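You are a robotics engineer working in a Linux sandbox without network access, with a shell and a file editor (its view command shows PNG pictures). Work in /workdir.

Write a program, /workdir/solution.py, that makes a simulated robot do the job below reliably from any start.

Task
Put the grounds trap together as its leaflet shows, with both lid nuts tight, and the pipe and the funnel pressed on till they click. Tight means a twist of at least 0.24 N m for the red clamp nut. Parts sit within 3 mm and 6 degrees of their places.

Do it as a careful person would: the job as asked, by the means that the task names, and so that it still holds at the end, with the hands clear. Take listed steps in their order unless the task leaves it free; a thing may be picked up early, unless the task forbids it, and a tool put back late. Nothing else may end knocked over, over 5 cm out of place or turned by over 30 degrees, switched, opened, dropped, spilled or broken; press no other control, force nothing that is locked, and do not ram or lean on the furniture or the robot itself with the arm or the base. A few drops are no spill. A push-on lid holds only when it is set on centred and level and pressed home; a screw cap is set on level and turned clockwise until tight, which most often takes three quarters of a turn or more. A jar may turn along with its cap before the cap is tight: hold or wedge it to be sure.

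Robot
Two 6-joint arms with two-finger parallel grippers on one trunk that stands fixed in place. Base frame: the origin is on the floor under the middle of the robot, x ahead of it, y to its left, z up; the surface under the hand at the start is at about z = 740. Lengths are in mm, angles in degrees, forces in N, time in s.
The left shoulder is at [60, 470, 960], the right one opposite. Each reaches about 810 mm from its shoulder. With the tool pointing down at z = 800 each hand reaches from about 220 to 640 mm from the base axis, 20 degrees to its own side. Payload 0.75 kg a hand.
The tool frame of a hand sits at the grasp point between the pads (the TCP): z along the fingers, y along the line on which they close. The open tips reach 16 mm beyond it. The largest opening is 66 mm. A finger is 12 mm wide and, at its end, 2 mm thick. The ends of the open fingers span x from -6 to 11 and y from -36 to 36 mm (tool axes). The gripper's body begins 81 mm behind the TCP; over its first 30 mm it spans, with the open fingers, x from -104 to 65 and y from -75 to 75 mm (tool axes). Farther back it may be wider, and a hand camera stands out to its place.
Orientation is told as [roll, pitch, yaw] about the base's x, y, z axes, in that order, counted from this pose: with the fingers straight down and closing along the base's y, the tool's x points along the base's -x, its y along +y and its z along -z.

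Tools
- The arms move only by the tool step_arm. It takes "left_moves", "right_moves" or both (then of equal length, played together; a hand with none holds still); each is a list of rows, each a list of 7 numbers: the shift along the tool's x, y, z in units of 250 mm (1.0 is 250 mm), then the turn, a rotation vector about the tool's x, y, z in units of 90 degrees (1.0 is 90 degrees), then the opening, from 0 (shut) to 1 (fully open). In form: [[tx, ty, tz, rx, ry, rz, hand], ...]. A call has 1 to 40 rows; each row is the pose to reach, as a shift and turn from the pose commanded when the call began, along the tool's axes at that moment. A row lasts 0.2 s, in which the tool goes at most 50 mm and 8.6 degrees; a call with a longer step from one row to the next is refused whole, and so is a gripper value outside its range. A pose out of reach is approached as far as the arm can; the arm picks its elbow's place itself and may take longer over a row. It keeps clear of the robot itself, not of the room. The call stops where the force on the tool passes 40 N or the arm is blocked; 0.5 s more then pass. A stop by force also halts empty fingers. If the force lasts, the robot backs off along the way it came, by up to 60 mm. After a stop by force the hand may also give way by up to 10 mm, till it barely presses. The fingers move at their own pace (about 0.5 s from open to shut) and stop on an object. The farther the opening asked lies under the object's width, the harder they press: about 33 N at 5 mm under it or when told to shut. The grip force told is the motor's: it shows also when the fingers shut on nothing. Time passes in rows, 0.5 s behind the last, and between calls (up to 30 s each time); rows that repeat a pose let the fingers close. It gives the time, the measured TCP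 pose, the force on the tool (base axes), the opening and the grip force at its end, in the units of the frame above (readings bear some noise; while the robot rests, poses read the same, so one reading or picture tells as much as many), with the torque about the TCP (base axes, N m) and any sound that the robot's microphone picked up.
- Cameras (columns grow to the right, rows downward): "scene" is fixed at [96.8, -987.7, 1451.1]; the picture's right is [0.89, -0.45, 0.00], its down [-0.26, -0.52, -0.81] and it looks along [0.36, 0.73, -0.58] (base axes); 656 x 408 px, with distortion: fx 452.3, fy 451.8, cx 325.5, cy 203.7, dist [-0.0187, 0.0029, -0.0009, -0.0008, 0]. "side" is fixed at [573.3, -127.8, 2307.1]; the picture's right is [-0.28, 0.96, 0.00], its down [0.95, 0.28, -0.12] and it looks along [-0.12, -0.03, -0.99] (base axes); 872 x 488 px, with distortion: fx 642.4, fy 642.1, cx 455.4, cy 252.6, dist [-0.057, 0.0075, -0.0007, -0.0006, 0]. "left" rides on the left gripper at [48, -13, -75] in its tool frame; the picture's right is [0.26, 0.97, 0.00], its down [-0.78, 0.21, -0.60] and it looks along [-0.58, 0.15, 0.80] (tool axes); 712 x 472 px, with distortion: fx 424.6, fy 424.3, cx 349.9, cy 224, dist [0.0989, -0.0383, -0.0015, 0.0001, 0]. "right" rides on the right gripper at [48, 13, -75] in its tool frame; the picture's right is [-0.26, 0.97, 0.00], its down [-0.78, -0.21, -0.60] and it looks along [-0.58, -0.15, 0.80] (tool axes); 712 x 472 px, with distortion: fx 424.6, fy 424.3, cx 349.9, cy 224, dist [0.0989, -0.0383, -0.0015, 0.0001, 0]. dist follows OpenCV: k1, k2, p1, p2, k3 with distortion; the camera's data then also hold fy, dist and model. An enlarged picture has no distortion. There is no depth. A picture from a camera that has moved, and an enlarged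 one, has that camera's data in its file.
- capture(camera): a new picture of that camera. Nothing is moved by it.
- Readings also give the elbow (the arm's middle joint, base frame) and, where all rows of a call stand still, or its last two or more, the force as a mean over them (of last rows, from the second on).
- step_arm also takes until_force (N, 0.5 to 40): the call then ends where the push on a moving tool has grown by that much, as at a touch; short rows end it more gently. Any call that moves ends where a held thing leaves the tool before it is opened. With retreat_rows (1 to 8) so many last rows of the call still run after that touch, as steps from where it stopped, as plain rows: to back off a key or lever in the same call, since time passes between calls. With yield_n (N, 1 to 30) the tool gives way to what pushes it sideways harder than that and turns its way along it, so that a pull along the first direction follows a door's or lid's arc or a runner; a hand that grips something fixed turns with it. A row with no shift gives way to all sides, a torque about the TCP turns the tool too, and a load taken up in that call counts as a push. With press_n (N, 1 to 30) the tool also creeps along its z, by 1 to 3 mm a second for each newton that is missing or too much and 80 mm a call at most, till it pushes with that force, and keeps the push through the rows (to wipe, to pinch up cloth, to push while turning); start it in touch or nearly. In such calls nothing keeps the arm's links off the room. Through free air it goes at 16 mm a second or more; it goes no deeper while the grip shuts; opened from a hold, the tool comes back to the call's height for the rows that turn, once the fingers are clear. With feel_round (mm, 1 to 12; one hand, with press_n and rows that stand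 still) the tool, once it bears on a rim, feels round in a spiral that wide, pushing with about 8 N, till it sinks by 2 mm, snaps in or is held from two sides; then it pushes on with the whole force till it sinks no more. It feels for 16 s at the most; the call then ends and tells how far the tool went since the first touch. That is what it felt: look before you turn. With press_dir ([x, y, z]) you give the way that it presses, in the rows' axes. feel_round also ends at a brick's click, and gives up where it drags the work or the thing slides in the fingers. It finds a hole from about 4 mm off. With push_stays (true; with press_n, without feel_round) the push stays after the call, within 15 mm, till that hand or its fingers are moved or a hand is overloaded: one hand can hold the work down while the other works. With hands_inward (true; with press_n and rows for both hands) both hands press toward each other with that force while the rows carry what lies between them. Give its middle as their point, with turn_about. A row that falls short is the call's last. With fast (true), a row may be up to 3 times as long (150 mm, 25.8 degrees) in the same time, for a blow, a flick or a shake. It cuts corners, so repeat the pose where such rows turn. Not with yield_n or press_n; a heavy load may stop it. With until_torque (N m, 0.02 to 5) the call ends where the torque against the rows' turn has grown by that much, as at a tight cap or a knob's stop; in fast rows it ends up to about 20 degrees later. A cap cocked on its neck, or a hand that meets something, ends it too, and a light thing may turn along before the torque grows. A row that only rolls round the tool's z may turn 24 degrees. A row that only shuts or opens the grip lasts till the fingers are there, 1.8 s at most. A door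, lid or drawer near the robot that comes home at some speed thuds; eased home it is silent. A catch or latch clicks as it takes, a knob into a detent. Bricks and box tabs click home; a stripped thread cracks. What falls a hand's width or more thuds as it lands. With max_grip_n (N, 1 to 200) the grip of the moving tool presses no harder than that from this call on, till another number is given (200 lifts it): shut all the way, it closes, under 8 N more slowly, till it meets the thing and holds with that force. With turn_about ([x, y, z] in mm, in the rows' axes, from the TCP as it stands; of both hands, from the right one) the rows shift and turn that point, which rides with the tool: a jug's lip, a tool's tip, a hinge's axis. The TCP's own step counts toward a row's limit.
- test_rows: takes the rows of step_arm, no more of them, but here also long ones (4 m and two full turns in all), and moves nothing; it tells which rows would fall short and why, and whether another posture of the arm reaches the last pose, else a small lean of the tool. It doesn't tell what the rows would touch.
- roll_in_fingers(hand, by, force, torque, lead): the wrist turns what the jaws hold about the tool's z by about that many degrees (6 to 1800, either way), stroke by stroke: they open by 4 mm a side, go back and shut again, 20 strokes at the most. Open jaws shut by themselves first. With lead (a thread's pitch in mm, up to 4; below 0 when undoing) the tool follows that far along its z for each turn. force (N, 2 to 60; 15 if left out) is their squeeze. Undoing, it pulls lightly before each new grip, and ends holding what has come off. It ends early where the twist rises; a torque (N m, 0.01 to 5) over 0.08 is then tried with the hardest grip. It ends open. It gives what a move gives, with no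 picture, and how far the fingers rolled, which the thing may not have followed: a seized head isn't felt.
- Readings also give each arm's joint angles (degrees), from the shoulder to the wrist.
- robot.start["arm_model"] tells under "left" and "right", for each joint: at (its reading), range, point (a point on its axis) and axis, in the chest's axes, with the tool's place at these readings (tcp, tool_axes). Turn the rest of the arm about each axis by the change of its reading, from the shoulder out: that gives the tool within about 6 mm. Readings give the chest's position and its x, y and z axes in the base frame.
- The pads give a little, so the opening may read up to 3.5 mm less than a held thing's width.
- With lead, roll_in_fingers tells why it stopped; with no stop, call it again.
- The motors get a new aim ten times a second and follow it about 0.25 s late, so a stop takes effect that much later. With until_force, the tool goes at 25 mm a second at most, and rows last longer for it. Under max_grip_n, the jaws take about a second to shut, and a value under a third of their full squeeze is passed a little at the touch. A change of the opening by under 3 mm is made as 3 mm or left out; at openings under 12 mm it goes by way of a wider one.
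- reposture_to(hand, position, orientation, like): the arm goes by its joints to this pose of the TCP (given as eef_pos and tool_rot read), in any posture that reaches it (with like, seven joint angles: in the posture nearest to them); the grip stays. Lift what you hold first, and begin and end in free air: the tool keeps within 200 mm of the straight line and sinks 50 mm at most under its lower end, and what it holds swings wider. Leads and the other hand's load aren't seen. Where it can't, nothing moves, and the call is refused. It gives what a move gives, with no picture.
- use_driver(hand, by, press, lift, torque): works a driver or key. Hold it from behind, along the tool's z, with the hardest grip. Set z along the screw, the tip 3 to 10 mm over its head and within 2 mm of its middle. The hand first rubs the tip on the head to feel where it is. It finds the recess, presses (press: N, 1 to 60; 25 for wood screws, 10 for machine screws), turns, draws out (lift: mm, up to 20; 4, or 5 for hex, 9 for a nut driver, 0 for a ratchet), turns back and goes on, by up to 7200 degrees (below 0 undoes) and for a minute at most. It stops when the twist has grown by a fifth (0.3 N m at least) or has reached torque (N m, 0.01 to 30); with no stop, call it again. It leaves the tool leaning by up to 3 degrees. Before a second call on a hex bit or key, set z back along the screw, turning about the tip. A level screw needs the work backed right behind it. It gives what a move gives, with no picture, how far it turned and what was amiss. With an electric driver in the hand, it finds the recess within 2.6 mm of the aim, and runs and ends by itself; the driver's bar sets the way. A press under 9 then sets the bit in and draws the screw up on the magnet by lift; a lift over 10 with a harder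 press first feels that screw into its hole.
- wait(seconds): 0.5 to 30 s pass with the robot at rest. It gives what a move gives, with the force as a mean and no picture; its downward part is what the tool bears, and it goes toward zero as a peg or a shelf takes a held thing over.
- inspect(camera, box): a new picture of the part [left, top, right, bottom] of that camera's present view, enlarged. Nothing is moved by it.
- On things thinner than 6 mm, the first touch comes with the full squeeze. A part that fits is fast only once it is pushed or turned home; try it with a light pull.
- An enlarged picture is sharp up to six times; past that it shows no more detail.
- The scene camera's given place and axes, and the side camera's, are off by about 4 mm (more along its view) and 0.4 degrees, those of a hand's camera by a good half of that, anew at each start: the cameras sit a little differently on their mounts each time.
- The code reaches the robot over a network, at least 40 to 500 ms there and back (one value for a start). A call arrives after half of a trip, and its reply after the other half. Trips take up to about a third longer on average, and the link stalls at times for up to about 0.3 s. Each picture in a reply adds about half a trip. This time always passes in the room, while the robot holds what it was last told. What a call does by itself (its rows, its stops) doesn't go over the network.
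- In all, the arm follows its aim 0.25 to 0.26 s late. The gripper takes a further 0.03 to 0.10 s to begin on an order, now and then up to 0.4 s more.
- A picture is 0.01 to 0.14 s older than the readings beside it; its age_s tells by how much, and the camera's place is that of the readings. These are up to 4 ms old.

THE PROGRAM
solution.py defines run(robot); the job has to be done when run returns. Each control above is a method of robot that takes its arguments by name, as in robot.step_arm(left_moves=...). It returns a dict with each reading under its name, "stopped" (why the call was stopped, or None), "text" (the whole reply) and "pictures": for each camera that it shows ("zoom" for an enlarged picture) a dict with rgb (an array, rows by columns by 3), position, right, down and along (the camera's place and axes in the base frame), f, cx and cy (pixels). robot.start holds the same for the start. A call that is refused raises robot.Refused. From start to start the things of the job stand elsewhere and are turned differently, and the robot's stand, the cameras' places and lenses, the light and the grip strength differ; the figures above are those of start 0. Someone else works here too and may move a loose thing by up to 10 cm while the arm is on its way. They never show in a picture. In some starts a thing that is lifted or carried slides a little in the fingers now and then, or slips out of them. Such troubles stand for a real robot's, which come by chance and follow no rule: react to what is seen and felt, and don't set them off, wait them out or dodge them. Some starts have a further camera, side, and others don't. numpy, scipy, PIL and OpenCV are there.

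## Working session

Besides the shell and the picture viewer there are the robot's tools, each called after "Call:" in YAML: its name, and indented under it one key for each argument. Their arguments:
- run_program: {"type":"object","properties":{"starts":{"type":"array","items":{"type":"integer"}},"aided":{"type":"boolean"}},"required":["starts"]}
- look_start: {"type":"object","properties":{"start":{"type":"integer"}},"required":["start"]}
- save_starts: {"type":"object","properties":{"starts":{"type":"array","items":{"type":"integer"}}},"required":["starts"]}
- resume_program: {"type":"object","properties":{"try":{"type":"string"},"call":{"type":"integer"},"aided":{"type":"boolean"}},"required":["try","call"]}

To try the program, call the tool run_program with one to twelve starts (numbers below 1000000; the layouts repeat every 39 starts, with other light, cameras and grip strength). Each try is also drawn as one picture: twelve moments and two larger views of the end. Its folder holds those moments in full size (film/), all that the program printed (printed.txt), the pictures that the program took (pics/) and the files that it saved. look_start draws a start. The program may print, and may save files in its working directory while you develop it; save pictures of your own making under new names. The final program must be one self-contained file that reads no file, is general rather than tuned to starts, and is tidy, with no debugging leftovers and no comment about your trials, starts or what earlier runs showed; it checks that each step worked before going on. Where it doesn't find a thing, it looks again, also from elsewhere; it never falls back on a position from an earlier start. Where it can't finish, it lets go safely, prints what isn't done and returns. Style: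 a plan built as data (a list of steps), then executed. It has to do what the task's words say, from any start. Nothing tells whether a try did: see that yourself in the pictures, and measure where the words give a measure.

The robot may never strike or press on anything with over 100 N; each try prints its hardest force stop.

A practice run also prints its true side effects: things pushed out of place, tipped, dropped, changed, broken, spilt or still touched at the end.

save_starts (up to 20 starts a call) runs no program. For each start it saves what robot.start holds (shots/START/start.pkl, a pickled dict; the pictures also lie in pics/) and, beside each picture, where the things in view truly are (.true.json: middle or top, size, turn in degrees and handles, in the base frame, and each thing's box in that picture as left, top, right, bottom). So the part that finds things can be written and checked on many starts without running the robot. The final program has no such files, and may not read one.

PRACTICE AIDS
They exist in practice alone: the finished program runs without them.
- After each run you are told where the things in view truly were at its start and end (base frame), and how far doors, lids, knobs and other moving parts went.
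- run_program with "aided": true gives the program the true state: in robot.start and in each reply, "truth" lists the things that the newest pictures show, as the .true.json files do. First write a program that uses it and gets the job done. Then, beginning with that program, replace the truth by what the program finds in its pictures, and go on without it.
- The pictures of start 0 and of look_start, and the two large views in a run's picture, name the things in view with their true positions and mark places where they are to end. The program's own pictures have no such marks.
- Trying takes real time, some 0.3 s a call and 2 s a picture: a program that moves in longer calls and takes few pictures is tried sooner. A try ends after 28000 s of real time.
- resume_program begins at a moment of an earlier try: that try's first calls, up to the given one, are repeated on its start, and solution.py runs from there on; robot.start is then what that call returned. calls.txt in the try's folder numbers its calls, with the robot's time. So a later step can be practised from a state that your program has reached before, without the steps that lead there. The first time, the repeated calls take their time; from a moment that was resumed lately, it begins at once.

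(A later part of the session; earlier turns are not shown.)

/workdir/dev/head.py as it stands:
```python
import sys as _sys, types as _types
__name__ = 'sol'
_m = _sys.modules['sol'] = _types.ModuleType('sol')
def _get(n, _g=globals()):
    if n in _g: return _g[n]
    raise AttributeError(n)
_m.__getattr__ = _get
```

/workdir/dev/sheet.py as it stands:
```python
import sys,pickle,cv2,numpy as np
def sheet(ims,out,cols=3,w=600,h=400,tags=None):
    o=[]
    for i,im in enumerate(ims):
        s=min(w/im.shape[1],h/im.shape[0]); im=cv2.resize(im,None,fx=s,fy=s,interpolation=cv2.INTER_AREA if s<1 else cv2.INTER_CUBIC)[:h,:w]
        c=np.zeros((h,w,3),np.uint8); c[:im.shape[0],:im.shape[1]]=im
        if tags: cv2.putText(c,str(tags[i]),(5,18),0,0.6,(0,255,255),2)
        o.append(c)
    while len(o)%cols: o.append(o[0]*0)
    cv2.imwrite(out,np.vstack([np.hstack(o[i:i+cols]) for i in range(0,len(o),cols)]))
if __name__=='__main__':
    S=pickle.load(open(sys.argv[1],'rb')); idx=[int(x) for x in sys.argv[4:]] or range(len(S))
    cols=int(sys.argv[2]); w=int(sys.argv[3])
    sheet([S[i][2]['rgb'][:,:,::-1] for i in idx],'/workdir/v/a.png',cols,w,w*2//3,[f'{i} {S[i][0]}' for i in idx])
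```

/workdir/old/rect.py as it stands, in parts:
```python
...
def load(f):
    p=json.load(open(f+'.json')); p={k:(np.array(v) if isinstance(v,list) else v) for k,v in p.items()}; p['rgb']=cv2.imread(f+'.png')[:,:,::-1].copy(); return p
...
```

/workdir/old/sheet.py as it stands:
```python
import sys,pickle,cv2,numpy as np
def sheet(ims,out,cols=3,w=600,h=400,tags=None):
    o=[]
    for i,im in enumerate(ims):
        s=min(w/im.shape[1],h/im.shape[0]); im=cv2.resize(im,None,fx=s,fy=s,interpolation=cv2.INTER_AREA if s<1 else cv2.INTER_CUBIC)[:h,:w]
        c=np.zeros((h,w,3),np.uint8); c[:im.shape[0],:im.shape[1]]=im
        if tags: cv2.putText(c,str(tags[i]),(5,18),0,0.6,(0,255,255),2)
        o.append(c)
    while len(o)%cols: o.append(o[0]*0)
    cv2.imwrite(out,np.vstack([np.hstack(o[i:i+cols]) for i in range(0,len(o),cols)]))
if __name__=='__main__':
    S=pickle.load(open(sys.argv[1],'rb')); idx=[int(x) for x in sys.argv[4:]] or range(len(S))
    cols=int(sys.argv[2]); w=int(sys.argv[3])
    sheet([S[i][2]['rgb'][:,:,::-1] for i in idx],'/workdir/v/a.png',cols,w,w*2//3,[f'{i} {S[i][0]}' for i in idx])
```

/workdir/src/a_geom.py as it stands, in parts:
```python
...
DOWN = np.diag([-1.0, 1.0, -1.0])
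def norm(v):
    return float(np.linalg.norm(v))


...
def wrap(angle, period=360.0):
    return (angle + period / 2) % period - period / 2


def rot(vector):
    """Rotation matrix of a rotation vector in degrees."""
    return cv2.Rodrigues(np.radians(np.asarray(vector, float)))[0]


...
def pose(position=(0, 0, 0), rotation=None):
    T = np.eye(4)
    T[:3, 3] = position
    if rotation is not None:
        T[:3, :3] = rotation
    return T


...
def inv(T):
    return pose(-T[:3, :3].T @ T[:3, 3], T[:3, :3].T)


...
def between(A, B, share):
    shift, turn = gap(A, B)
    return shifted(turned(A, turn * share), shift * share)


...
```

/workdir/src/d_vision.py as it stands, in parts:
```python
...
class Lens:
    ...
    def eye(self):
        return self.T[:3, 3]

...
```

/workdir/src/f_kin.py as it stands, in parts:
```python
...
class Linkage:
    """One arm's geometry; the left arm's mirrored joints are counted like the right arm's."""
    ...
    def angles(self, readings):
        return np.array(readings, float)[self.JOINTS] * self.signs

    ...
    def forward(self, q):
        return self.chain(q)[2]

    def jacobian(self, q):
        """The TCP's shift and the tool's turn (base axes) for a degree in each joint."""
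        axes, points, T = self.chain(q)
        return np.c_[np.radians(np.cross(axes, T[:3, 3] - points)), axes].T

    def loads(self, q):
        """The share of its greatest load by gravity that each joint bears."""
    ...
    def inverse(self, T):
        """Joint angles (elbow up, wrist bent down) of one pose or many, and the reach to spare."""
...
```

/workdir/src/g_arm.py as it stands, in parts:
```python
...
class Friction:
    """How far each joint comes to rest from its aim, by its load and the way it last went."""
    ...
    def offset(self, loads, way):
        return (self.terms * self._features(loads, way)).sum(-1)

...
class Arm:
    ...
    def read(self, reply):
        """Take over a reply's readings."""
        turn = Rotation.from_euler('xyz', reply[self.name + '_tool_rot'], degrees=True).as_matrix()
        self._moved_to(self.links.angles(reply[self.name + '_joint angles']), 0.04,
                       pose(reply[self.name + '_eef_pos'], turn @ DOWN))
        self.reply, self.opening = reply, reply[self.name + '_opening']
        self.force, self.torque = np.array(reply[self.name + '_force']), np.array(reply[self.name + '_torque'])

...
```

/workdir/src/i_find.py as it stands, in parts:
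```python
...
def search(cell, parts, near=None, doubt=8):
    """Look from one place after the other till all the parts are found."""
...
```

```bash
cd /workdir && cat > dev/t_cmd.py <<'E'
# regress commanded-minus-measured joint angles on load and wrench
exec(open('/workdir/dev/lib.py').read())
for run in sys.argv[1:]:
  d=glob.glob(f'/workdir/runs/{run}*')[0]
  log,_=pickle.load(open(d+'/log.pkl','rb')); st=pickle.load(open('/workdir/shots/0/start.pkl','rb'))
  for h in ('left','right'):
    L=Linkage(st['arm_model'][h],st['chest position']); cmd=None; rows=[]
    for n,name,kw,r in log:
        if name=='reposture_to' and kw['hand']==h:
            cmd=pose(kw['position'],Rotation.from_euler('xyz',kw['orientation'],degrees=True).as_matrix()@DOWN)
        elif name=='step_arm' and h+'_moves' in kw:
            m=kw[h+'_moves'][-1]
            if r['stopped'] or 'press_n' in kw or 'out of reach' in r['text']: cmd=None
            if cmd is not None: cmd=cmd@pose(np.array(m[:3])*250,rot(np.array(m[3:6])*90))
        else: continue
        if cmd is None: continue
        q=L.angles(r[h+'_joint angles']); qc=L.inverse(cmd)[0]; dq=wrap(qc-q)
        J=L.jacobian(q); tau=np.degrees(np.array(r[h+'_force'])@J[:3])/1000+np.array(r[h+'_torque'])@J[3:]
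        if np.abs(dq).max()<8: rows.append((n,q,dq,tau,L.loads(q),J))
    dq,tau,ld=(np.array([x[k] for x in rows]) for k in (2,3,4)); pred=np.zeros_like(dq)
    for j in range(6):
        A=np.c_[np.ones(len(dq)),ld[:,j],-tau[:,j]]; c=np.linalg.lstsq(A,dq[:,j],rcond=None)[0]; pred[:,j]=A@c
        print(run,h,j,len(dq),'const %.2f load %.2f stiff %.2f'%(c[0],c[1],1/c[2]),'rms %.2f -> %.2f'%(dq[:,j].std(),(A@c-dq[:,j]).std()),'tau sd %.2f'%tau[:,j].std())
    e=np.array([x[5][:3]@(p-x[2]) for x,p in zip(rows,pred)]); print('  tcp rms',e.std(0),'max',np.abs(e).max(0))
E
timeout 100 python3 dev/t_cmd.py 034 033
```

```text
034 left 0 217 const 0.01 load 0.00 stiff 4.41 rms 0.19 -> 0.16 tau sd 0.47
034 left 1 217 const -0.20 load -1.51 stiff 3.54 rms 0.66 -> 0.43 tau sd 1.54
034 left 2 217 const -0.07 load -0.30 stiff 6.65 rms 0.28 -> 0.22 tau sd 1.07
034 left 3 217 const -0.02 load 0.26 stiff 1.44 rms 0.31 -> 0.23 tau sd 0.27
034 left 4 217 const -0.02 load -0.19 stiff 8.17 rms 0.19 -> 0.18 tau sd 0.41
034 left 5 217 const -0.03 load 0.00 stiff 0.30 rms 0.32 -> 0.29 tau sd 0.04
  tcp rms [1.19 1.05 3.77] max [ 7.42  5.03 14.74]
034 right 0 96 const -0.04 load 0.00 stiff 2.65 rms 0.45 -> 0.21 tau sd 1.07
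034 right 1 96 const -0.16 load -1.58 stiff 16.80 rms 0.58 -> 0.45 tau sd 0.50
034 right 2 96 const -0.19 load -0.26 stiff 4.80 rms 0.35 -> 0.30 tau sd 0.81
034 right 3 96 const -0.02 load 0.39 stiff 1.20 rms 0.43 -> 0.20 tau sd 0.42
034 right 4 96 const -0.03 load -0.15 stiff 6.65 rms 0.21 -> 0.20 tau sd 0.53
034 right 5 96 const 0.04 load 0.00 stiff 0.26 rms 0.43 -> 0.35 tau sd 0.06
  tcp rms [1.49 1.41 3.8 ] max [ 5.55  4.68 17.39]
033 left 0 61 const 0.04 load 0.00 stiff 13.97 rms 0.32 -> 0.31 tau sd 0.39
033 left 1 61 const 0.05 load -2.22 stiff -12.60 rms 0.81 -> 0.60 tau sd 0.46
033 left 2 61 const -0.00 load -0.26 stiff 8.20 rms 0.61 -> 0.60 tau sd 0.78
033 left 3 61 const -0.11 load 0.36 stiff 6.91 rms 0.26 -> 0.22 tau sd 0.14
033 left 4 61 const 0.00 load -0.37 stiff 68.21 rms 0.36 -> 0.35 tau sd 0.60
033 left 5 61 const -0.02 load 0.00 stiff 0.31 rms 0.41 -> 0.40 tau sd 0.02
  tcp rms [1.59 1.76 4.09] max [ 4.48  6.11 12.86]
033 right 0 78 const -0.02 load 0.00 stiff 94.40 rms 0.16 -> 0.16 tau sd 0.31
033 right 1 78 const 0.03 load -1.97 stiff 17.06 rms 0.52 -> 0.32 tau sd 0.91
033 right 2 78 const 0.23 load -0.65 stiff 10.40 rms 0.38 -> 0.35 tau sd 0.98
033 right 3 78 const 0.01 load 0.37 stiff 7.12 rms 0.16 -> 0.13 tau sd 0.12
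033 right 4 78 const -0.01 load -0.62 stiff 6.59 rms 0.28 -> 0.25 tau sd 0.51
033 right 5 78 const -0.02 load 0.00 stiff 0.23 rms 0.36 -> 0.34 tau sd 0.02
  tcp rms [1.07 0.99 2.57] max [3.13 2.55 9.83]
```

```bash
cd /workdir && cat > dev/t_line.py <<'E'
# where on the row's line does the command end after an until_force stop?
exec(open('/workdir/dev/lib.py').read())
import re
st=pickle.load(open('/workdir/shots/0/start.pkl','rb'))
P=lambda m:pose(np.array(m[:3])*250,rot(np.array(m[3:6])*90))
for d in sorted(glob.glob('/workdir/runs/0[23]*')):
  try: log=pickle.load(open(d+'/log.pkl','rb'))[0]
  except Exception: continue
  for h in ('left','right'):
    L=Linkage(st['arm_model'][h],st['chest position']); cmd=None; pend=None; last=None; sag=[]
    for n,name,kw,r in log:
        if name=='reposture_to' and kw['hand']==h:
            if pend and pend['after']:
                q=last; s=np.mean(sag[-8:],0) if sag else 0
                # last call was a free-air move up: aim = q - offset(loads, way)
                way=np.sign(np.round(q-pend['qprev'],1)); F=Friction()
                aim=L.forward(q-F.offset(L.loads(q),way))@inv(pend['rel'])
                path=pend['path']; fine=[(k+t,between(a,b,t)) for k,(a,b) in enumerate(zip(path,path[1:])) for t in np.linspace(0,1,5)]
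                near=lambda p:min(fine,key=lambda e:norm(e[1][:3,3]-p))
                h1=near(pend['meas'][:3,3]); h2=path[min(pend['row'],len(path)-1)]
                print(d[-12:],h[0],pend['n'],'row',pend['row'],'of',len(path)-1,'z: measured %.1f H1 %.1f (row %.1f) H2 %.1f implied %.1f | sag at start %.1f F %.1f'%(pend['meas'][2,3],h1[1][2,3],h1[0],h2[2,3],aim[2,3],pend['sag'],pend['F']),'step %.1f'%(path[pend['row']-1][2,3]-h2[2,3]))
            pend=None
            cmd=pose(kw['position'],Rotation.from_euler('xyz',kw['orientation'],degrees=True).as_matrix()@DOWN)
        elif name=='step_arm' and h+'_moves' in kw:
            ms=kw[h+'_moves']; q=L.angles(r[h+'_joint angles'])
            if r['stopped'] and 'line' in r['stopped'] and cmd is not None:
                pend=dict(n=n,path=[cmd]+[cmd@P(m) for m in ms],row=int(re.search(r'row (\d+)',r['text']).group(1)),meas=L.forward(q),rel=np.eye(4),after=0,sag=cmd[2,3]-L.forward(last)[2,3],F=r[h+'_force'][2]); cmd=None
            elif r['stopped'] or 'press_n' in kw or 'out of reach' in r['text']: cmd=pend=None
            elif cmd is not None: cmd=cmd@P(ms[-1])
            elif pend: pend['rel']=pend['rel']@P(ms[-1]); pend['after']=len(ms)>5; pend['qprev']=last
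        elif name in('roll_in_fingers',) : cmd=pend=None
        if h+'_joint angles' in r: last=L.angles(r[h+'_joint angles'])
E
timeout 200 python3 dev/t_line.py; python3 - <<'E'
import pickle
log,_=pickle.load(open('/workdir/runs/034_start6/log.pkl','rb'))
print({r['stopped'] for n,name,kw,r in log if r.get('stopped')})
for n,name,kw,r in log:
    if n==472: print(r['text'])
E
```

```text
s/024_start9 l 56 row 9 of 10 z: measured 789.4 H1 789.4 (row 6.2) H2 787.0 implied 790.9 | sag at start 5.7 F 3.9 step 0.0
s/024_start9 l 87 row 8 of 10 z: measured 758.5 H1 759.1 (row 6.2) H2 756.6 implied 759.6 | sag at start 5.3 F 3.1 step 1.5
s/024_start9 r 72 row 10 of 10 z: measured 760.0 H1 761.3 (row 7.0) H2 760.7 implied 762.6 | sag at start 9.3 F 3.4 step 0.0
s/025_start9 l 93 row 11 of 11 z: measured 756.7 H1 756.8 (row 8.5) H2 756.1 implied 757.9 | sag at start 5.2 F 1.3 step 0.0
s/025_start9 l 134 row 21 of 21 z: measured 841.0 H1 841.1 (row 18.5) H2 840.4 implied 842.7 | sag at start 14.5 F 0.6 step 0.0
s/025_start9 l 149 row 8 of 16 z: measured 870.6 H1 870.5 (row 5.2) H2 866.4 implied 873.4 | sag at start 12.9 F 1.5 step 1.5
s/025_start9 l 236 row 11 of 12 z: measured 859.1 H1 859.2 (row 9.5) H2 858.6 implied 862.6 | sag at start 1.5 F -0.7 step 0.0
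s/025_start9 l 271 row 9 of 11 z: measured 858.1 H1 858.0 (row 7.8) H2 856.4 implied 861.3 | sag at start 1.8 F -0.3 step 1.3
s/025_start9 l 307 row 8 of 9 z: measured 852.7 H1 852.8 (row 7.0) H2 852.8 implied 855.4 | sag at start 16.5 F -1.7 step 0.0
s/025_start9 r 348 row 19 of 22 z: measured 899.6 H1 909.1 (row 20.0) H2 910.4 implied 909.9 | sag at start 32.5 F -1.6 step 1.3
/028_start41 l 64 row 10 of 10 z: measured 768.3 H1 768.9 (row 7.8) H2 768.6 implied 773.3 | sag at start 10.5 F -0.8 step 0.0
/028_start41 l 79 row 10 of 10 z: measured 760.9 H1 761.2 (row 6.2) H2 758.8 implied 763.3 | sag at start 5.8 F 7.7 step 0.0
/028_start41 r 95 row 9 of 10 z: measured 760.7 H1 761.0 (row 6.5) H2 758.3 implied 763.4 | sag at start 8.2 F 3.9 step 0.0
/029_start45 l 72 row 10 of 10 z: measured 768.5 H1 769.5 (row 7.5) H2 768.8 implied 770.1 | sag at start 7.8 F 4.2 step 0.0
/029_start45 l 86 row 10 of 10 z: measured 788.8 H1 788.8 (row 7.0) H2 787.5 implied 791.8 | sag at start 9.5 F 0.4 step 0.0
/029_start45 l 99 row 9 of 10 z: measured 760.3 H1 760.2 (row 6.2) H2 757.6 implied 762.8 | sag at start 6.8 F 1.4 step 0.0
/029_start45 l 127 row 11 of 11 z: measured 786.4 H1 786.1 (row 7.8) H2 784.5 implied 787.9 | sag at start 5.2 F 1.1 step 0.0
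/029_start45 l 141 row 10 of 10 z: measured 764.2 H1 764.0 (row 7.5) H2 762.8 implied 767.1 | sag at start 6.8 F 3.3 step 0.0
/029_start45 l 207 row 19 of 22 z: measured 827.6 H1 829.8 (row 19.0) H2 829.8 implied 833.1 | sag at start 22.2 F 0.4 step 1.2
/029_start45 l 302 row 9 of 10 z: measured 851.4 H1 852.2 (row 8.0) H2 852.2 implied 855.8 | sag at start 16.7 F -0.9 step 0.0
/029_start45 r 362 row 21 of 21 z: measured 898.0 H1 901.7 (row 19.0) H2 901.7 implied 902.1 | sag at start 23.1 F 1.9 step 0.0
/031_start33 r 70 row 18 of 21 z: measured 909.5 H1 909.5 (row 18.8) H2 910.5 implied 912.8 | sag at start 17.6 F -3.1 step 1.3
/032_start72 r 93 row 17 of 22 z: measured 908.6 H1 908.7 (row 19.0) H2 911.1 implied 908.2 | sag at start 23.4 F -3.2 step 1.2
/032_start72 r 157 row 22 of 22 z: measured 900.2 H1 905.3 (row 20.0) H2 905.3 implied 905.2 | sag at start 22.4 F 1.9 step 0.0
033_start111 r 117 row 21 of 21 z: measured 897.9 H1 914.9 (row 9.0) H2 925.5 implied 903.2 | sag at start 20.1 F -3.1 step 0.0
s/034_start6 l 82 row 10 of 10 z: measured 790.1 H1 790.0 (row 6.8) H2 788.1 implied 793.5 | sag at start 9.0 F 3.7 step 0.0
s/034_start6 l 95 row 9 of 10 z: measured 759.2 H1 760.0 (row 6.8) H2 758.3 implied 761.1 | sag at start 7.0 F 1.0 step 0.0
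s/034_start6 l 133 row 11 of 11 z: measured 788.8 H1 788.7 (row 7.8) H2 787.0 implied 791.3 | sag at start 8.5 F 5.5 step 0.0
s/034_start6 l 186 row 15 of 16 z: measured 866.0 H1 866.2 (row 9.5) H2 859.7 implied 871.5 | sag at start 21.3 F -0.4 step 0.0
s/034_start6 l 261 row 11 of 11 z: measured 855.1 H1 856.0 (row 9.0) H2 856.0 implied 862.0 | sag at start 4.5 F 0.4 step 0.0
s/034_start6 l 320 row 7 of 8 z: measured 852.0 H1 852.0 (row 4.8) H2 850.4 implied 856.6 | sag at start 16.6 F 0.3 step 0.0
s/034_start6 l 472 row 16 of 20 z: measured 923.8 H1 924.0 (row 17.8) H2 926.2 implied 928.9 | sag at start 17.2 F 2.5 step 1.3
s/034_start6 l 486 row 7 of 16 z: measured 941.4 H1 941.4 (row 4.2) H2 937.5 implied 945.4 | sag at start 16.0 F -1.3 step 1.4
s/034_start6 r 348 row 20 of 22 z: measured 896.9 H1 900.5 (row 20.0) H2 900.5 implied 903.7 | sag at start 20.7 F -2.7 step 1.3
{'stopped in row 13 (left hand): the torque grew by the amount asked; the commanded pose is now the measured one', "stopped in row 16 (left hand): the force on the tool changed by as much as was asked; the commanded pose now lies on the row's line, as far along as the tool got", "stopped in row 10 (left hand): the force on the tool changed by as much as was asked; the commanded pose now lies on the row's line, as far along as the tool got", "stopped in row 15 (left hand): the force on the tool changed by as much as was asked; the commanded pose now lies on the row's line, as far along as the tool got", 'stopped in row 2 (left hand): it sank and bears again, or is held from two sides; the commanded pose is now the measured one', "stopped in row 9 (left hand): the force on the tool changed by as much as was asked; the commanded pose now lies on the row's line, as far along as the tool got", "stopped in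 row 7 (left hand): the force on the tool changed by as much as was asked; the commanded pose now lies on the row's line, as far along as the tool got", "stopped in row 20 (right hand): the force on the tool changed by as much as was asked; the commanded pose now lies on the row's line, as far along as the tool got", "stopped in row 11 (right hand): the force on the tool changed by as much as was asked; the commanded pose now lies on the row's line, as far along as the tool got", 'stopped in row 13 (right hand): the torque grew by the amount asked; the commanded pose is now the measured one', "stopped in row 11 (left hand): the force on the tool changed by as much as was asked; the commanded pose now lies on the row's line, as far along as the tool got", 'stopped in row 12 (right hand): the torque grew by the amount asked; the commanded pose is now the measured one'}
time: 1158.8
left_eef_pos: [351.4, 61.9, 924.1]
left_tool_rot: [-0.6, -7.4, -51.7]
left_force: [-0.1, 0.5, 2.5]
left_torque: [-0.1, -0.09, 0.0]
left_opening: 54.8
left_grasp_force: 31.4
left_joint angles: [54.4, 26.4, 0.0, 79.1, 0.2, 67.2, 2.5]
left_elbow: [169.0, 318.2, 1202.0]
right_eef_pos: [386.6, -91.3, 1064.5]
right_tool_rot: [43.0, 65.6, -30.6]
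right_force: [0.1, -0.2, 0.6]
right_torque: [-0.02, 0.0, -0.06]
right_opening: 66.0
right_grasp_force: 0.1
right_joint angles: [27.5, 15.9, 0.0, 95.2, 77.9, 71.3, 55.9]
right_elbow: [183.0, -405.9, 1232.1]
left joints allow a turn about the tool's z of: [170.0, -170.0]
chest position: [0.0, 0.1, 959.9]
chest axes: [[1.0, 0.0, 0.0001], [0.0, 1.0, 0.0], [-0.0001, 0.0, 1.0]]
stopped in row 16 (left hand): the force on the tool changed by as much as was asked; the commanded pose now lies on the row's line, as far along as the tool got
```

```bash
cd /workdir && cat > /tmp/a.py <<'E'
exec(open('/workdir/dev/lib.py').read())
d='/workdir/runs/034_start6'
for f in sorted(glob.glob(d+'/cp_*.pkl'))[3:]:
    c=pickle.load(open(f,'rb')); print(f[-7:],[ (a.friction.terms[1].round(2).tolist(),a.friction.terms[2].round(2).tolist()) for a in c.arms.values()])
log,fr=pickle.load(open(d+'/log.pkl','rb'))
st=pickle.load(open('/workdir/shots/0/start.pkl','rb'));h='left'
L=Linkage(st['arm_model'][h],st['chest position']); cmd=None
for n,name,kw,r in log:
    if name=='reposture_to' and kw['hand']==h:
        cmd=pose(kw['position'],Rotation.from_euler('xyz',kw['orientation'],degrees=True).as_matrix()@DOWN)
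    elif name=='step_arm' and h+'_moves' in kw and cmd is not None:
        m=kw[h+'_moves'][-1]; c0=cmd
        if n==472: m=kw[h+'_moves'][15]
        cmd=cmd@pose(np.array(m[:3])*250,rot(np.array(m[3:6])*90))
    else: continue
    if 453<n<495:
        q=L.angles(r[h+'_joint angles']); print(n,name[:4],len(kw.get('left_moves',[])),q,wrap(L.inverse(cmd)[0]-q), 'before ease', wrap(L.inverse(c0@pose(np.array(kw['left_moves'][-2][:3])*250,rot(np.array(kw['left_moves'][-2][3:6])*90)))[0]-q)[1:3] if len(kw.get('left_moves',[]))>2 else '',r['left_force'])
E
timeout 100 python3 /tmp/a.py
```

```text
059.pkl [([0.02, 1.58, 0.66, 0.61], [0.19, 0.31, 0.44, -0.03]), ([0.04, 1.71, 0.67, 0.55], [0.13, 0.2, 0.42, -0.07])]
149.pkl [([-0.12, 1.8, 0.63, 0.69], [0.09, 0.3, 0.38, -0.03]), ([-0.05, 1.59, 0.67, 0.57], [0.18, 0.26, 0.43, -0.06])]
155.pkl [([0.03, 1.84, 0.63, 0.7], [0.08, 0.3, 0.36, -0.02]), ([-0.05, 1.59, 0.67, 0.57], [0.18, 0.26, 0.43, -0.06])]
218.pkl [([0.1, 1.8, 0.62, 0.71], [0.09, 0.29, 0.35, -0.01]), ([-0.01, 1.55, 0.68, 0.57], [0.08, 0.26, 0.43, -0.06])]
240.pkl [([0.04, 1.79, 0.62, 0.71], [0.19, 0.32, 0.36, -0.02]), ([0.01, 1.54, 0.68, 0.57], [0.09, 0.26, 0.43, -0.06])]
249.pkl [([0.01, 1.79, 0.61, 0.73], [0.19, 0.31, 0.35, -0.01]), ([-0.03, 1.55, 0.67, 0.57], [0.12, 0.26, 0.43, -0.05])]
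268.pkl [([0.0, 1.8, 0.61, 0.74], [0.0, 0.32, 0.35, -0.01]), ([-0.02, 1.55, 0.67, 0.57], [0.15, 0.25, 0.43, -0.05])]
277.pkl [([0.04, 1.81, 0.61, 0.75], [0.16, 0.34, 0.36, -0.01]), ([-0.04, 1.55, 0.67, 0.57], [0.15, 0.25, 0.43, -0.05])]
297.pkl [([-0.04, 1.79, 0.61, 0.74], [0.14, 0.35, 0.36, -0.03]), ([-0.03, 1.55, 0.67, 0.57], [0.2, 0.25, 0.44, -0.05])]
304.pkl [([0.09, 1.79, 0.61, 0.74], [-0.01, 0.35, 0.37, -0.03]), ([-0.03, 1.55, 0.67, 0.57], [0.2, 0.25, 0.44, -0.05])]
327.pkl [([0.0, 1.79, 0.61, 0.75], [0.0, 0.35, 0.37, -0.02]), ([-0.03, 1.55, 0.67, 0.57], [0.2, 0.25, 0.44, -0.05])]
334.pkl [([0.0, 1.79, 0.61, 0.75], [0.0, 0.35, 0.37, -0.02]), ([0.12, 1.74, 0.68, 0.65], [0.28, 0.24, 0.45, -0.05])]
355.pkl [([0.11, 1.82, 0.61, 0.75], [-0.19, 0.33, 0.37, -0.02]), ([0.0, 1.79, 0.69, 0.68], [0.0, 0.52, 0.44, -0.09])]
363.pkl [([0.29, 1.83, 0.59, 0.76], [-0.08, 0.33, 0.36, -0.02]), ([0.0, 1.79, 0.69, 0.68], [0.0, 0.52, 0.44, -0.09])]
379.pkl [([0.35, 1.83, 0.59, 0.77], [-0.07, 0.33, 0.36, -0.01]), ([-0.08, 1.76, 0.68, 0.68], [-0.06, 0.47, 0.44, -0.09])]
404.pkl [([0.0, 1.83, 0.59, 0.77], [0.0, 0.33, 0.36, -0.01]), ([-0.08, 1.76, 0.68, 0.68], [-0.06, 0.47, 0.44, -0.09])]
411.pkl [([0.0, 1.83, 0.59, 0.77], [0.0, 0.33, 0.36, -0.01]), ([0.12, 1.77, 0.67, 0.7], [0.08, 0.47, 0.46, -0.09])]
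427.pkl [([-0.06, 1.82, 0.59, 0.77], [0.07, 0.34, 0.36, -0.01]), ([0.12, 1.76, 0.66, 0.69], [0.1, 0.47, 0.46, -0.1])]
453.pkl [([-0.06, 1.82, 0.59, 0.77], [0.07, 0.34, 0.36, -0.01]), ([0.0, 1.8, 0.67, 0.7], [0.0, 0.4, 0.46, -0.1])]
460.pkl [([0.07, 1.82, 0.59, 0.77], [0.31, 0.35, 0.36, -0.01]), ([0.0, 1.8, 0.67, 0.7], [0.0, 0.4, 0.46, -0.1])]
494.pkl [([0.0, 1.82, 0.59, 0.77], [0.0, 0.37, 0.36, -0.03]), ([0.0, 1.8, 0.67, 0.7], [0.04, 0.42, 0.46, -0.09])]
454 step 21 [-37.   16.2 111.8 -13.1  53.8  89.9] [-0.12 -1.25 -0.64 -0.08  0.26 -0.11] before ease [-0.21 -0.29] [1.3, -0.7, -0.5]
456 step 5 [-38.1  20.3 113.  -14.   48.5  90.2] [ 0.09 -1.33 -0.62 -0.34  0.29  0.35] before ease [-0.28 -0.27] [0.4, -0.2, -1.0]
457 step 7 [-38.7  24.6 113.7 -15.7  43.6  91.5] [-0.08 -1.3  -0.72 -0.07  0.22  0.17] before ease [-0.23 -0.37] [0.0, -0.1, -0.7]
458 step 4 [-38.9  24.4 113.5 -15.4  43.6  91.6] [ 0.09 -1.12 -0.58 -0.36  0.24  0.08] before ease [-2.18 -0.92] [1.0, -1.3, 0.9]
459 step 2 [-38.9  24.4 113.6 -15.5  43.5  91.8] [ 0.09 -1.12 -0.68 -0.26  0.34 -0.12] before ease  [0.5, -1.1, 0.7]
460 step 9 [-38.8  19.  112.4 -13.8  49.9  89.5] [-0.07 -1.17 -0.58 -0.26  0.2   0.13] before ease [-2.22 -0.93] [-0.1, 0.8, -1.4]
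463 step 25 [-54.3  24.4  75.4  -0.5  72.8  -2.1] [-0.08 -1.37 -0.93 -0.07  0.22 -0.14] before ease [-0.2  -0.58] [0.7, -1.0, 1.7]
464 step 5 [-54.4  24.9  77.4  -0.5  70.3  -2.2] [-0.03 -1.31 -1.14 -0.05  0.34 -0.15] before ease [-0.14 -0.8 ] [1.4, -2.1, 0.2]
470 step 4 [-54.4  24.8  77.4  -0.5  69.7  -2.2] [-0.01 -1.31 -0.88  0.06  0.09 -0.05] before ease [-1.31 -0.88] [0.8, -0.5, 0.0]
471 step 4 [-54.4  24.8  77.5  -0.2  69.5  -2.3] [-0.   -1.37 -0.92 -0.18  0.17  0.05] before ease [-1.37 -0.92] [-0.1, -0.2, 0.4]
472 step 20 [-54.4  26.4  79.1  -0.2  67.2  -2.5] [-0.03 -0.35  0.21 -0.37 -0.99 -0.05] before ease [-0.31  0.66] [-0.1, 0.5, 2.5]
473 step 2 [-54.4  26.4  78.5  -0.4  69.3  -2.5] [-0.01  0.22  0.01  0.11 -1.2  -0.02] before ease  [-1.8, 1.5, -0.8]
474 step 2 [-54.4  26.5  78.3  -0.4  69.5  -2.5] [-0.07  0.83  0.65  0.06 -1.27 -0.02] before ease  [-0.1, -0.1, 3.2]
475 step 2 [-54.4  26.7  78.2  -0.4  69.8  -2.5] [-0.08  1.33  1.13  0.06 -1.52 -0.02] before ease  [0.1, -1.1, 11.2]
476 step 2 [-54.4  26.7  78.2  -0.4  69.8  -2.5] [-0.14  2.03  1.49  0.01 -1.5  -0.02] before ease  [3.0, -4.1, 18.8]
477 step 2 [-54.4  26.7  78.2  -0.4  69.6  -2.5] [-0.13  2.29  1.51  0.02 -1.46 -0.02] before ease  [3.0, -3.1, 18.3]
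478 step 2 [-54.4  26.7  78.3  -0.4  69.6  -2.5] [-0.07  2.6   1.48  0.07 -1.58 -0.02] before ease  [2.1, -3.8, 17.7]
479 step 2 [-54.4  26.8  76.7  -0.5  72.1  -2.5] [-0.03 -1.53  0.36  0.03 -1.84 -0.  ] before ease  [-1.8, 1.3, -1.7]
480 step 1 [-54.4  26.8  75.1  -0.5  74.3  -2.5] [-0.03 -1.42  0.35 -0.08 -1.52 -0.  ] before ease  [-1.4, 1.3, -1.8]
481 step 2 [-54.4  26.8  74.8  -0.6  74.6  -2.5] [-0.03 -1.42  0.65  0.02 -1.82 -0.  ] before ease  [0.4, -0.6, -0.4]
482 step 8 [-54.4  24.6  67.   -0.7  84.8  -2.5] [-0.07 -2.6   1.2  -0.   -2.07 -0.01] before ease [-2.6  1.2] [2.0, -2.3, -1.4]
483 repo 0 [-54.4  24.5  66.9  -0.6  84.8  -2.5] [ 0.02 -1.33 -0.31 -0.08  0.01 -0.01] before ease  [-0.3, 0.2, -0.4]
484 step 2 [-54.4  24.5  66.9  -0.6  84.8  -2.5] [ 0.02 -1.33 -0.31 -0.08  0.01 -0.01] before ease  [0.1, 1.6, -0.2]
485 step 6 [-54.2  29.3  70.   -0.6  77.2  -2.2] [-0.03 -1.53 -0.45 -0.04 -0.08 -0.15] before ease [-0.33 -0.11] [-0.3, -0.1, -1.2]
486 step 16 [-54.2  29.3  70.6  -0.4  76.6  -2.2] [-0.07  0.48  1.93 -0.25 -3.22 -0.33] before ease [0.48 1.93] [-2.0, 3.3, -1.3]
487 step 2 [-54.2  29.5  70.4  -0.4  78.   -2.2] [-0.01  0.86  2.31  0.03 -3.73 -0.31] before ease  [-1.5, 2.7, -0.1]
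488 step 2 [-54.1  30.   70.5  -0.4  78.1  -2.1] [-0.07  1.14  2.54  0.07 -3.65 -0.41] before ease  [0.2, -2.5, 4.4]
489 step 2 [-54.1  30.1  70.6  -0.4  78.1  -2.1] [-0.2   1.81  2.65 -0.05 -3.67 -0.4 ] before ease  [0.7, -1.5, 9.2]
490 step 2 [-54.3  30.2  70.6  -0.4  77.7  -2. ] [-0.04  2.48  2.89 -0.07 -3.26 -0.5 ] before ease  [4.0, -5.8, 15.1]
491 step 1 [-54.3  30.2  69.6  -0.4  79.2  -2. ] [-0.09 -0.98  2.47 -0.   -4.04 -0.29] before ease  [-0.7, 0.4, -1.6]
492 step 2 [-54.3  30.2  69.5  -0.4  79.3  -2. ] [-0.09 -0.98  2.57 -0.   -4.14 -0.29] before ease  [0.7, -1.6, 0.1]
493 step 11 [-54.3  28.2  58.2  -0.4  92.3  -2. ] [-0.16 -2.9   4.49 -0.01 -4.66 -0.29] before ease [-2.9   4.49] [0.2, 0.7, -2.0]
494 repo 0 [-54.3  28.2  58.2  -0.4  92.4  -2. ] [-0.05 -1.42 -0.39 -0.   -0.08 -0.02] before ease  [0.3, -1.1, 0.3]
```

```bash
cd /workdir && python3 - <<'E'
s=open('dev/t_line.py').read()
s=s.replace("F=Friction()","F=Friction(); F.terms[1]=[0,1.75,.63,.7]; F.terms[2]=[.1,.33,.4,0]")
s=s.replace("print(d[-12:]","pr=near(aim[:3,3]); h3=near(pend['meas'][:3,3]+pend['sagv']); print('H3 %.1f (row %.1f) | implied row %.1f off-line %.1f |'%(h3[1][2,3],h3[0],pr[0],norm(pr[1][:3,3]-aim[:3,3])),d[-12:]")
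s=s.replace("sag=cmd[2,3]","sagv=cmd[:3,3]-L.forward(last)[:3,3],sag=cmd[2,3]")
open('dev/t_line.py','w').write(s)
E
timeout 200 python3 dev/t_line.py | cut -c1-200
```

```text
H3 795.1 (row 3.0) | implied row 3.2 off-line 2.9 | s/024_start9 l 56 row 9 of 10 z: measured 789.4 H1 789.4 (row 6.2) H2 787.0 implied 793.2 | sag at start 5.7 F 3.9 step 0.0
H3 763.5 (row 3.2) | implied row 4.8 off-line 1.2 | s/024_start9 l 87 row 8 of 10 z: measured 758.5 H1 759.1 (row 6.2) H2 756.6 implied 761.5 | sag at start 5.3 F 3.1 step 1.5
H3 768.9 (row 1.2) | implied row 3.8 off-line 1.8 | s/024_start9 r 72 row 10 of 10 z: measured 760.0 H1 761.3 (row 7.0) H2 760.7 implied 765.8 | sag at start 9.3 F 3.4 step 0.0
H3 761.5 (row 5.0) | implied row 6.0 off-line 0.9 | s/025_start9 l 93 row 11 of 11 z: measured 756.7 H1 756.8 (row 8.5) H2 756.1 implied 759.9 | sag at start 5.2 F 1.3 step 0.0
H3 855.4 (row 7.2) | implied row 12.8 off-line 3.3 | s/025_start9 l 134 row 21 of 21 z: measured 841.0 H1 841.1 (row 18.5) H2 840.4 implied 848.4 | sag at start 14.5 F 0.6 step 0.0
H3 883.0 (row 0.5) | implied row 0.8 off-line 2.4 | s/025_start9 l 149 row 8 of 16 z: measured 870.6 H1 870.5 (row 5.2) H2 866.4 implied 879.1 | sag at start 12.9 F 1.5 step 1.5
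H3 860.6 (row 8.2) | implied row 1.0 off-line 1.2 | s/025_start9 l 236 row 11 of 12 z: measured 859.1 H1 859.2 (row 9.5) H2 858.6 implied 869.0 | sag at start 1.5 F -0.7 step 0.0
H3 859.9 (row 6.2) | implied row 0.8 off-line 1.5 | s/025_start9 l 271 row 9 of 11 z: measured 858.1 H1 858.0 (row 7.8) H2 856.4 implied 867.2 | sag at start 1.8 F -0.3 step 1.3
H3 871.1 (row 0.2) | implied row 0.8 off-line 2.3 | s/025_start9 l 307 row 8 of 9 z: measured 852.7 H1 852.8 (row 7.0) H2 852.8 implied 862.6 | sag at start 16.5 F -1.7 step 0.0
H3 930.6 (row 3.0) | implied row 11.8 off-line 3.9 | s/025_start9 r 348 row 19 of 22 z: measured 899.6 H1 909.1 (row 20.0) H2 910.4 implied 919.4 | sag at start 32.5 F -1.6 step 1.3
H3 778.4 (row 1.2) | implied row 1.5 off-line 2.6 | /028_start41 l 64 row 10 of 10 z: measured 768.3 H1 768.9 (row 7.8) H2 768.6 implied 778.1 | sag at start 10.5 F -0.8 step 0.0
H3 767.8 (row 2.0) | implied row 2.0 off-line 3.6 | /028_start41 l 79 row 10 of 10 z: measured 760.9 H1 761.2 (row 6.2) H2 758.8 implied 765.3 | sag at start 5.8 F 7.7 step 0.0
H3 769.1 (row 1.2) | implied row 2.8 off-line 1.1 | /028_start41 r 95 row 9 of 10 z: measured 760.7 H1 761.0 (row 6.5) H2 758.3 implied 767.1 | sag at start 8.2 F 3.9 step 0.0
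H3 774.7 (row 3.5) | implied row 5.0 off-line 1.5 | /029_start45 l 72 row 10 of 10 z: measured 768.5 H1 769.5 (row 7.5) H2 768.8 implied 773.2 | sag at start 7.8 F 4.2 step 0.0
H3 798.5 (row 1.0) | implied row 1.2 off-line 3.6 | /029_start45 l 86 row 10 of 10 z: measured 788.8 H1 788.8 (row 7.0) H2 787.5 implied 795.6 | sag at start 9.5 F 0.4 step 0.0
H3 767.1 (row 2.2) | implied row 3.0 off-line 2.2 | /029_start45 l 99 row 9 of 10 z: measured 760.3 H1 760.2 (row 6.2) H2 757.6 implied 765.8 | sag at start 6.8 F 1.4 step 0.0
H3 793.4 (row 3.0) | implied row 3.2 off-line 3.3 | /029_start45 l 127 row 11 of 11 z: measured 786.4 H1 786.1 (row 7.8) H2 784.5 implied 790.2 | sag at start 5.2 F 1.1 step 0.0
H3 771.1 (row 3.0) | implied row 3.8 off-line 3.1 | /029_start45 l 141 row 10 of 10 z: measured 764.2 H1 764.0 (row 7.5) H2 762.8 implied 770.0 | sag at start 6.8 F 3.3 step 0.0
H3 849.7 (row 2.8) | implied row 8.2 off-line 1.6 | /029_start45 l 207 row 19 of 22 z: measured 827.6 H1 829.8 (row 19.0) H2 829.8 implied 843.1 | sag at start 22.2 F 0.4 step 1.2
H3 870.2 (row 0.2) | implied row 0.8 off-line 3.8 | /029_start45 l 302 row 9 of 10 z: measured 851.4 H1 852.2 (row 8.0) H2 852.2 implied 862.6 | sag at start 16.7 F -0.9 step 0.0
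H3 921.1 (row 3.2) | implied row 12.5 off-line 3.1 | /029_start45 r 362 row 21 of 21 z: measured 898.0 H1 901.7 (row 19.0) H2 901.7 implied 909.6 | sag at start 23.1 F 1.9 step 0.0
H3 927.2 (row 6.0) | implied row 9.8 off-line 1.7 | /031_start33 r 70 row 18 of 21 z: measured 909.5 H1 909.5 (row 18.8) H2 910.5 implied 921.2 | sag at start 17.6 F -3.1 step 1.3
H3 932.9 (row 0.8) | implied row 13.0 off-line 4.4 | /032_start72 r 93 row 17 of 22 z: measured 908.6 H1 908.7 (row 19.0) H2 911.1 implied 916.0 | sag at start 23.4 F -3.2 step 1.2
H3 922.5 (row 6.5) | implied row 13.8 off-line 0.7 | /032_start72 r 157 row 22 of 22 z: measured 900.2 H1 905.3 (row 20.0) H2 905.3 implied 913.0 | sag at start 22.4 F 1.9 step 0.0
H3 918.3 (row 6.8) | implied row 9.0 off-line 4.2 | 033_start111 r 117 row 21 of 21 z: measured 897.9 H1 914.9 (row 9.0) H2 925.5 implied 911.1 | sag at start 20.1 F -3.1 step 0.0
H3 799.9 (row 1.0) | implied row 1.0 off-line 3.9 | s/034_start6 l 82 row 10 of 10 z: measured 790.1 H1 790.0 (row 6.8) H2 788.1 implied 797.4 | sag at start 9.0 F 3.7 step 0.0
H3 765.4 (row 3.0) | implied row 4.0 off-line 1.1 | s/034_start6 l 95 row 9 of 10 z: measured 759.2 H1 760.0 (row 6.8) H2 758.3 implied 763.8 | sag at start 7.0 F 1.0 step 0.0
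H3 797.7 (row 2.0) | implied row 2.0 off-line 4.0 | s/034_start6 l 133 row 11 of 11 z: measured 788.8 H1 788.7 (row 7.8) H2 787.0 implied 795.2 | sag at start 8.5 F 5.5 step 0.0
H3 887.4 (row 0.5) | implied row 0.8 off-line 3.5 | s/034_start6 l 186 row 15 of 16 z: measured 866.0 H1 866.2 (row 9.5) H2 859.7 implied 881.7 | sag at start 21.3 F -0.4 step 0.0
H3 859.9 (row 6.0) | implied row 1.5 off-line 2.7 | s/034_start6 l 261 row 11 of 11 z: measured 855.1 H1 856.0 (row 9.0) H2 856.0 implied 870.1 | sag at start 4.5 F 0.4 step 0.0
H3 867.9 (row 0.2) | implied row 0.5 off-line 1.9 | s/034_start6 l 320 row 7 of 8 z: measured 852.0 H1 852.0 (row 4.8) H2 850.4 implied 863.6 | sag at start 16.6 F 0.3 step 0.0
H3 940.8 (row 6.0) | implied row 8.5 off-line 2.1 | s/034_start6 l 472 row 16 of 20 z: measured 923.8 H1 924.0 (row 17.8) H2 926.2 implied 935.7 | sag at start 17.2 F 2.5 step 1.3
H3 957.6 (row 0.8) | implied row 1.2 off-line 1.6 | s/034_start6 l 486 row 7 of 16 z: measured 941.4 H1 941.4 (row 4.2) H2 937.5 implied 952.4 | sag at start 16.0 F -1.3 step 1.4
H3 918.0 (row 6.8) | implied row 11.5 off-line 3.3 | s/034_start6 r 348 row 20 of 22 z: measured 896.9 H1 900.5 (row 20.0) H2 900.5 implied 911.2 | sag at start 20.7 F -2.7 step 1.3
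```

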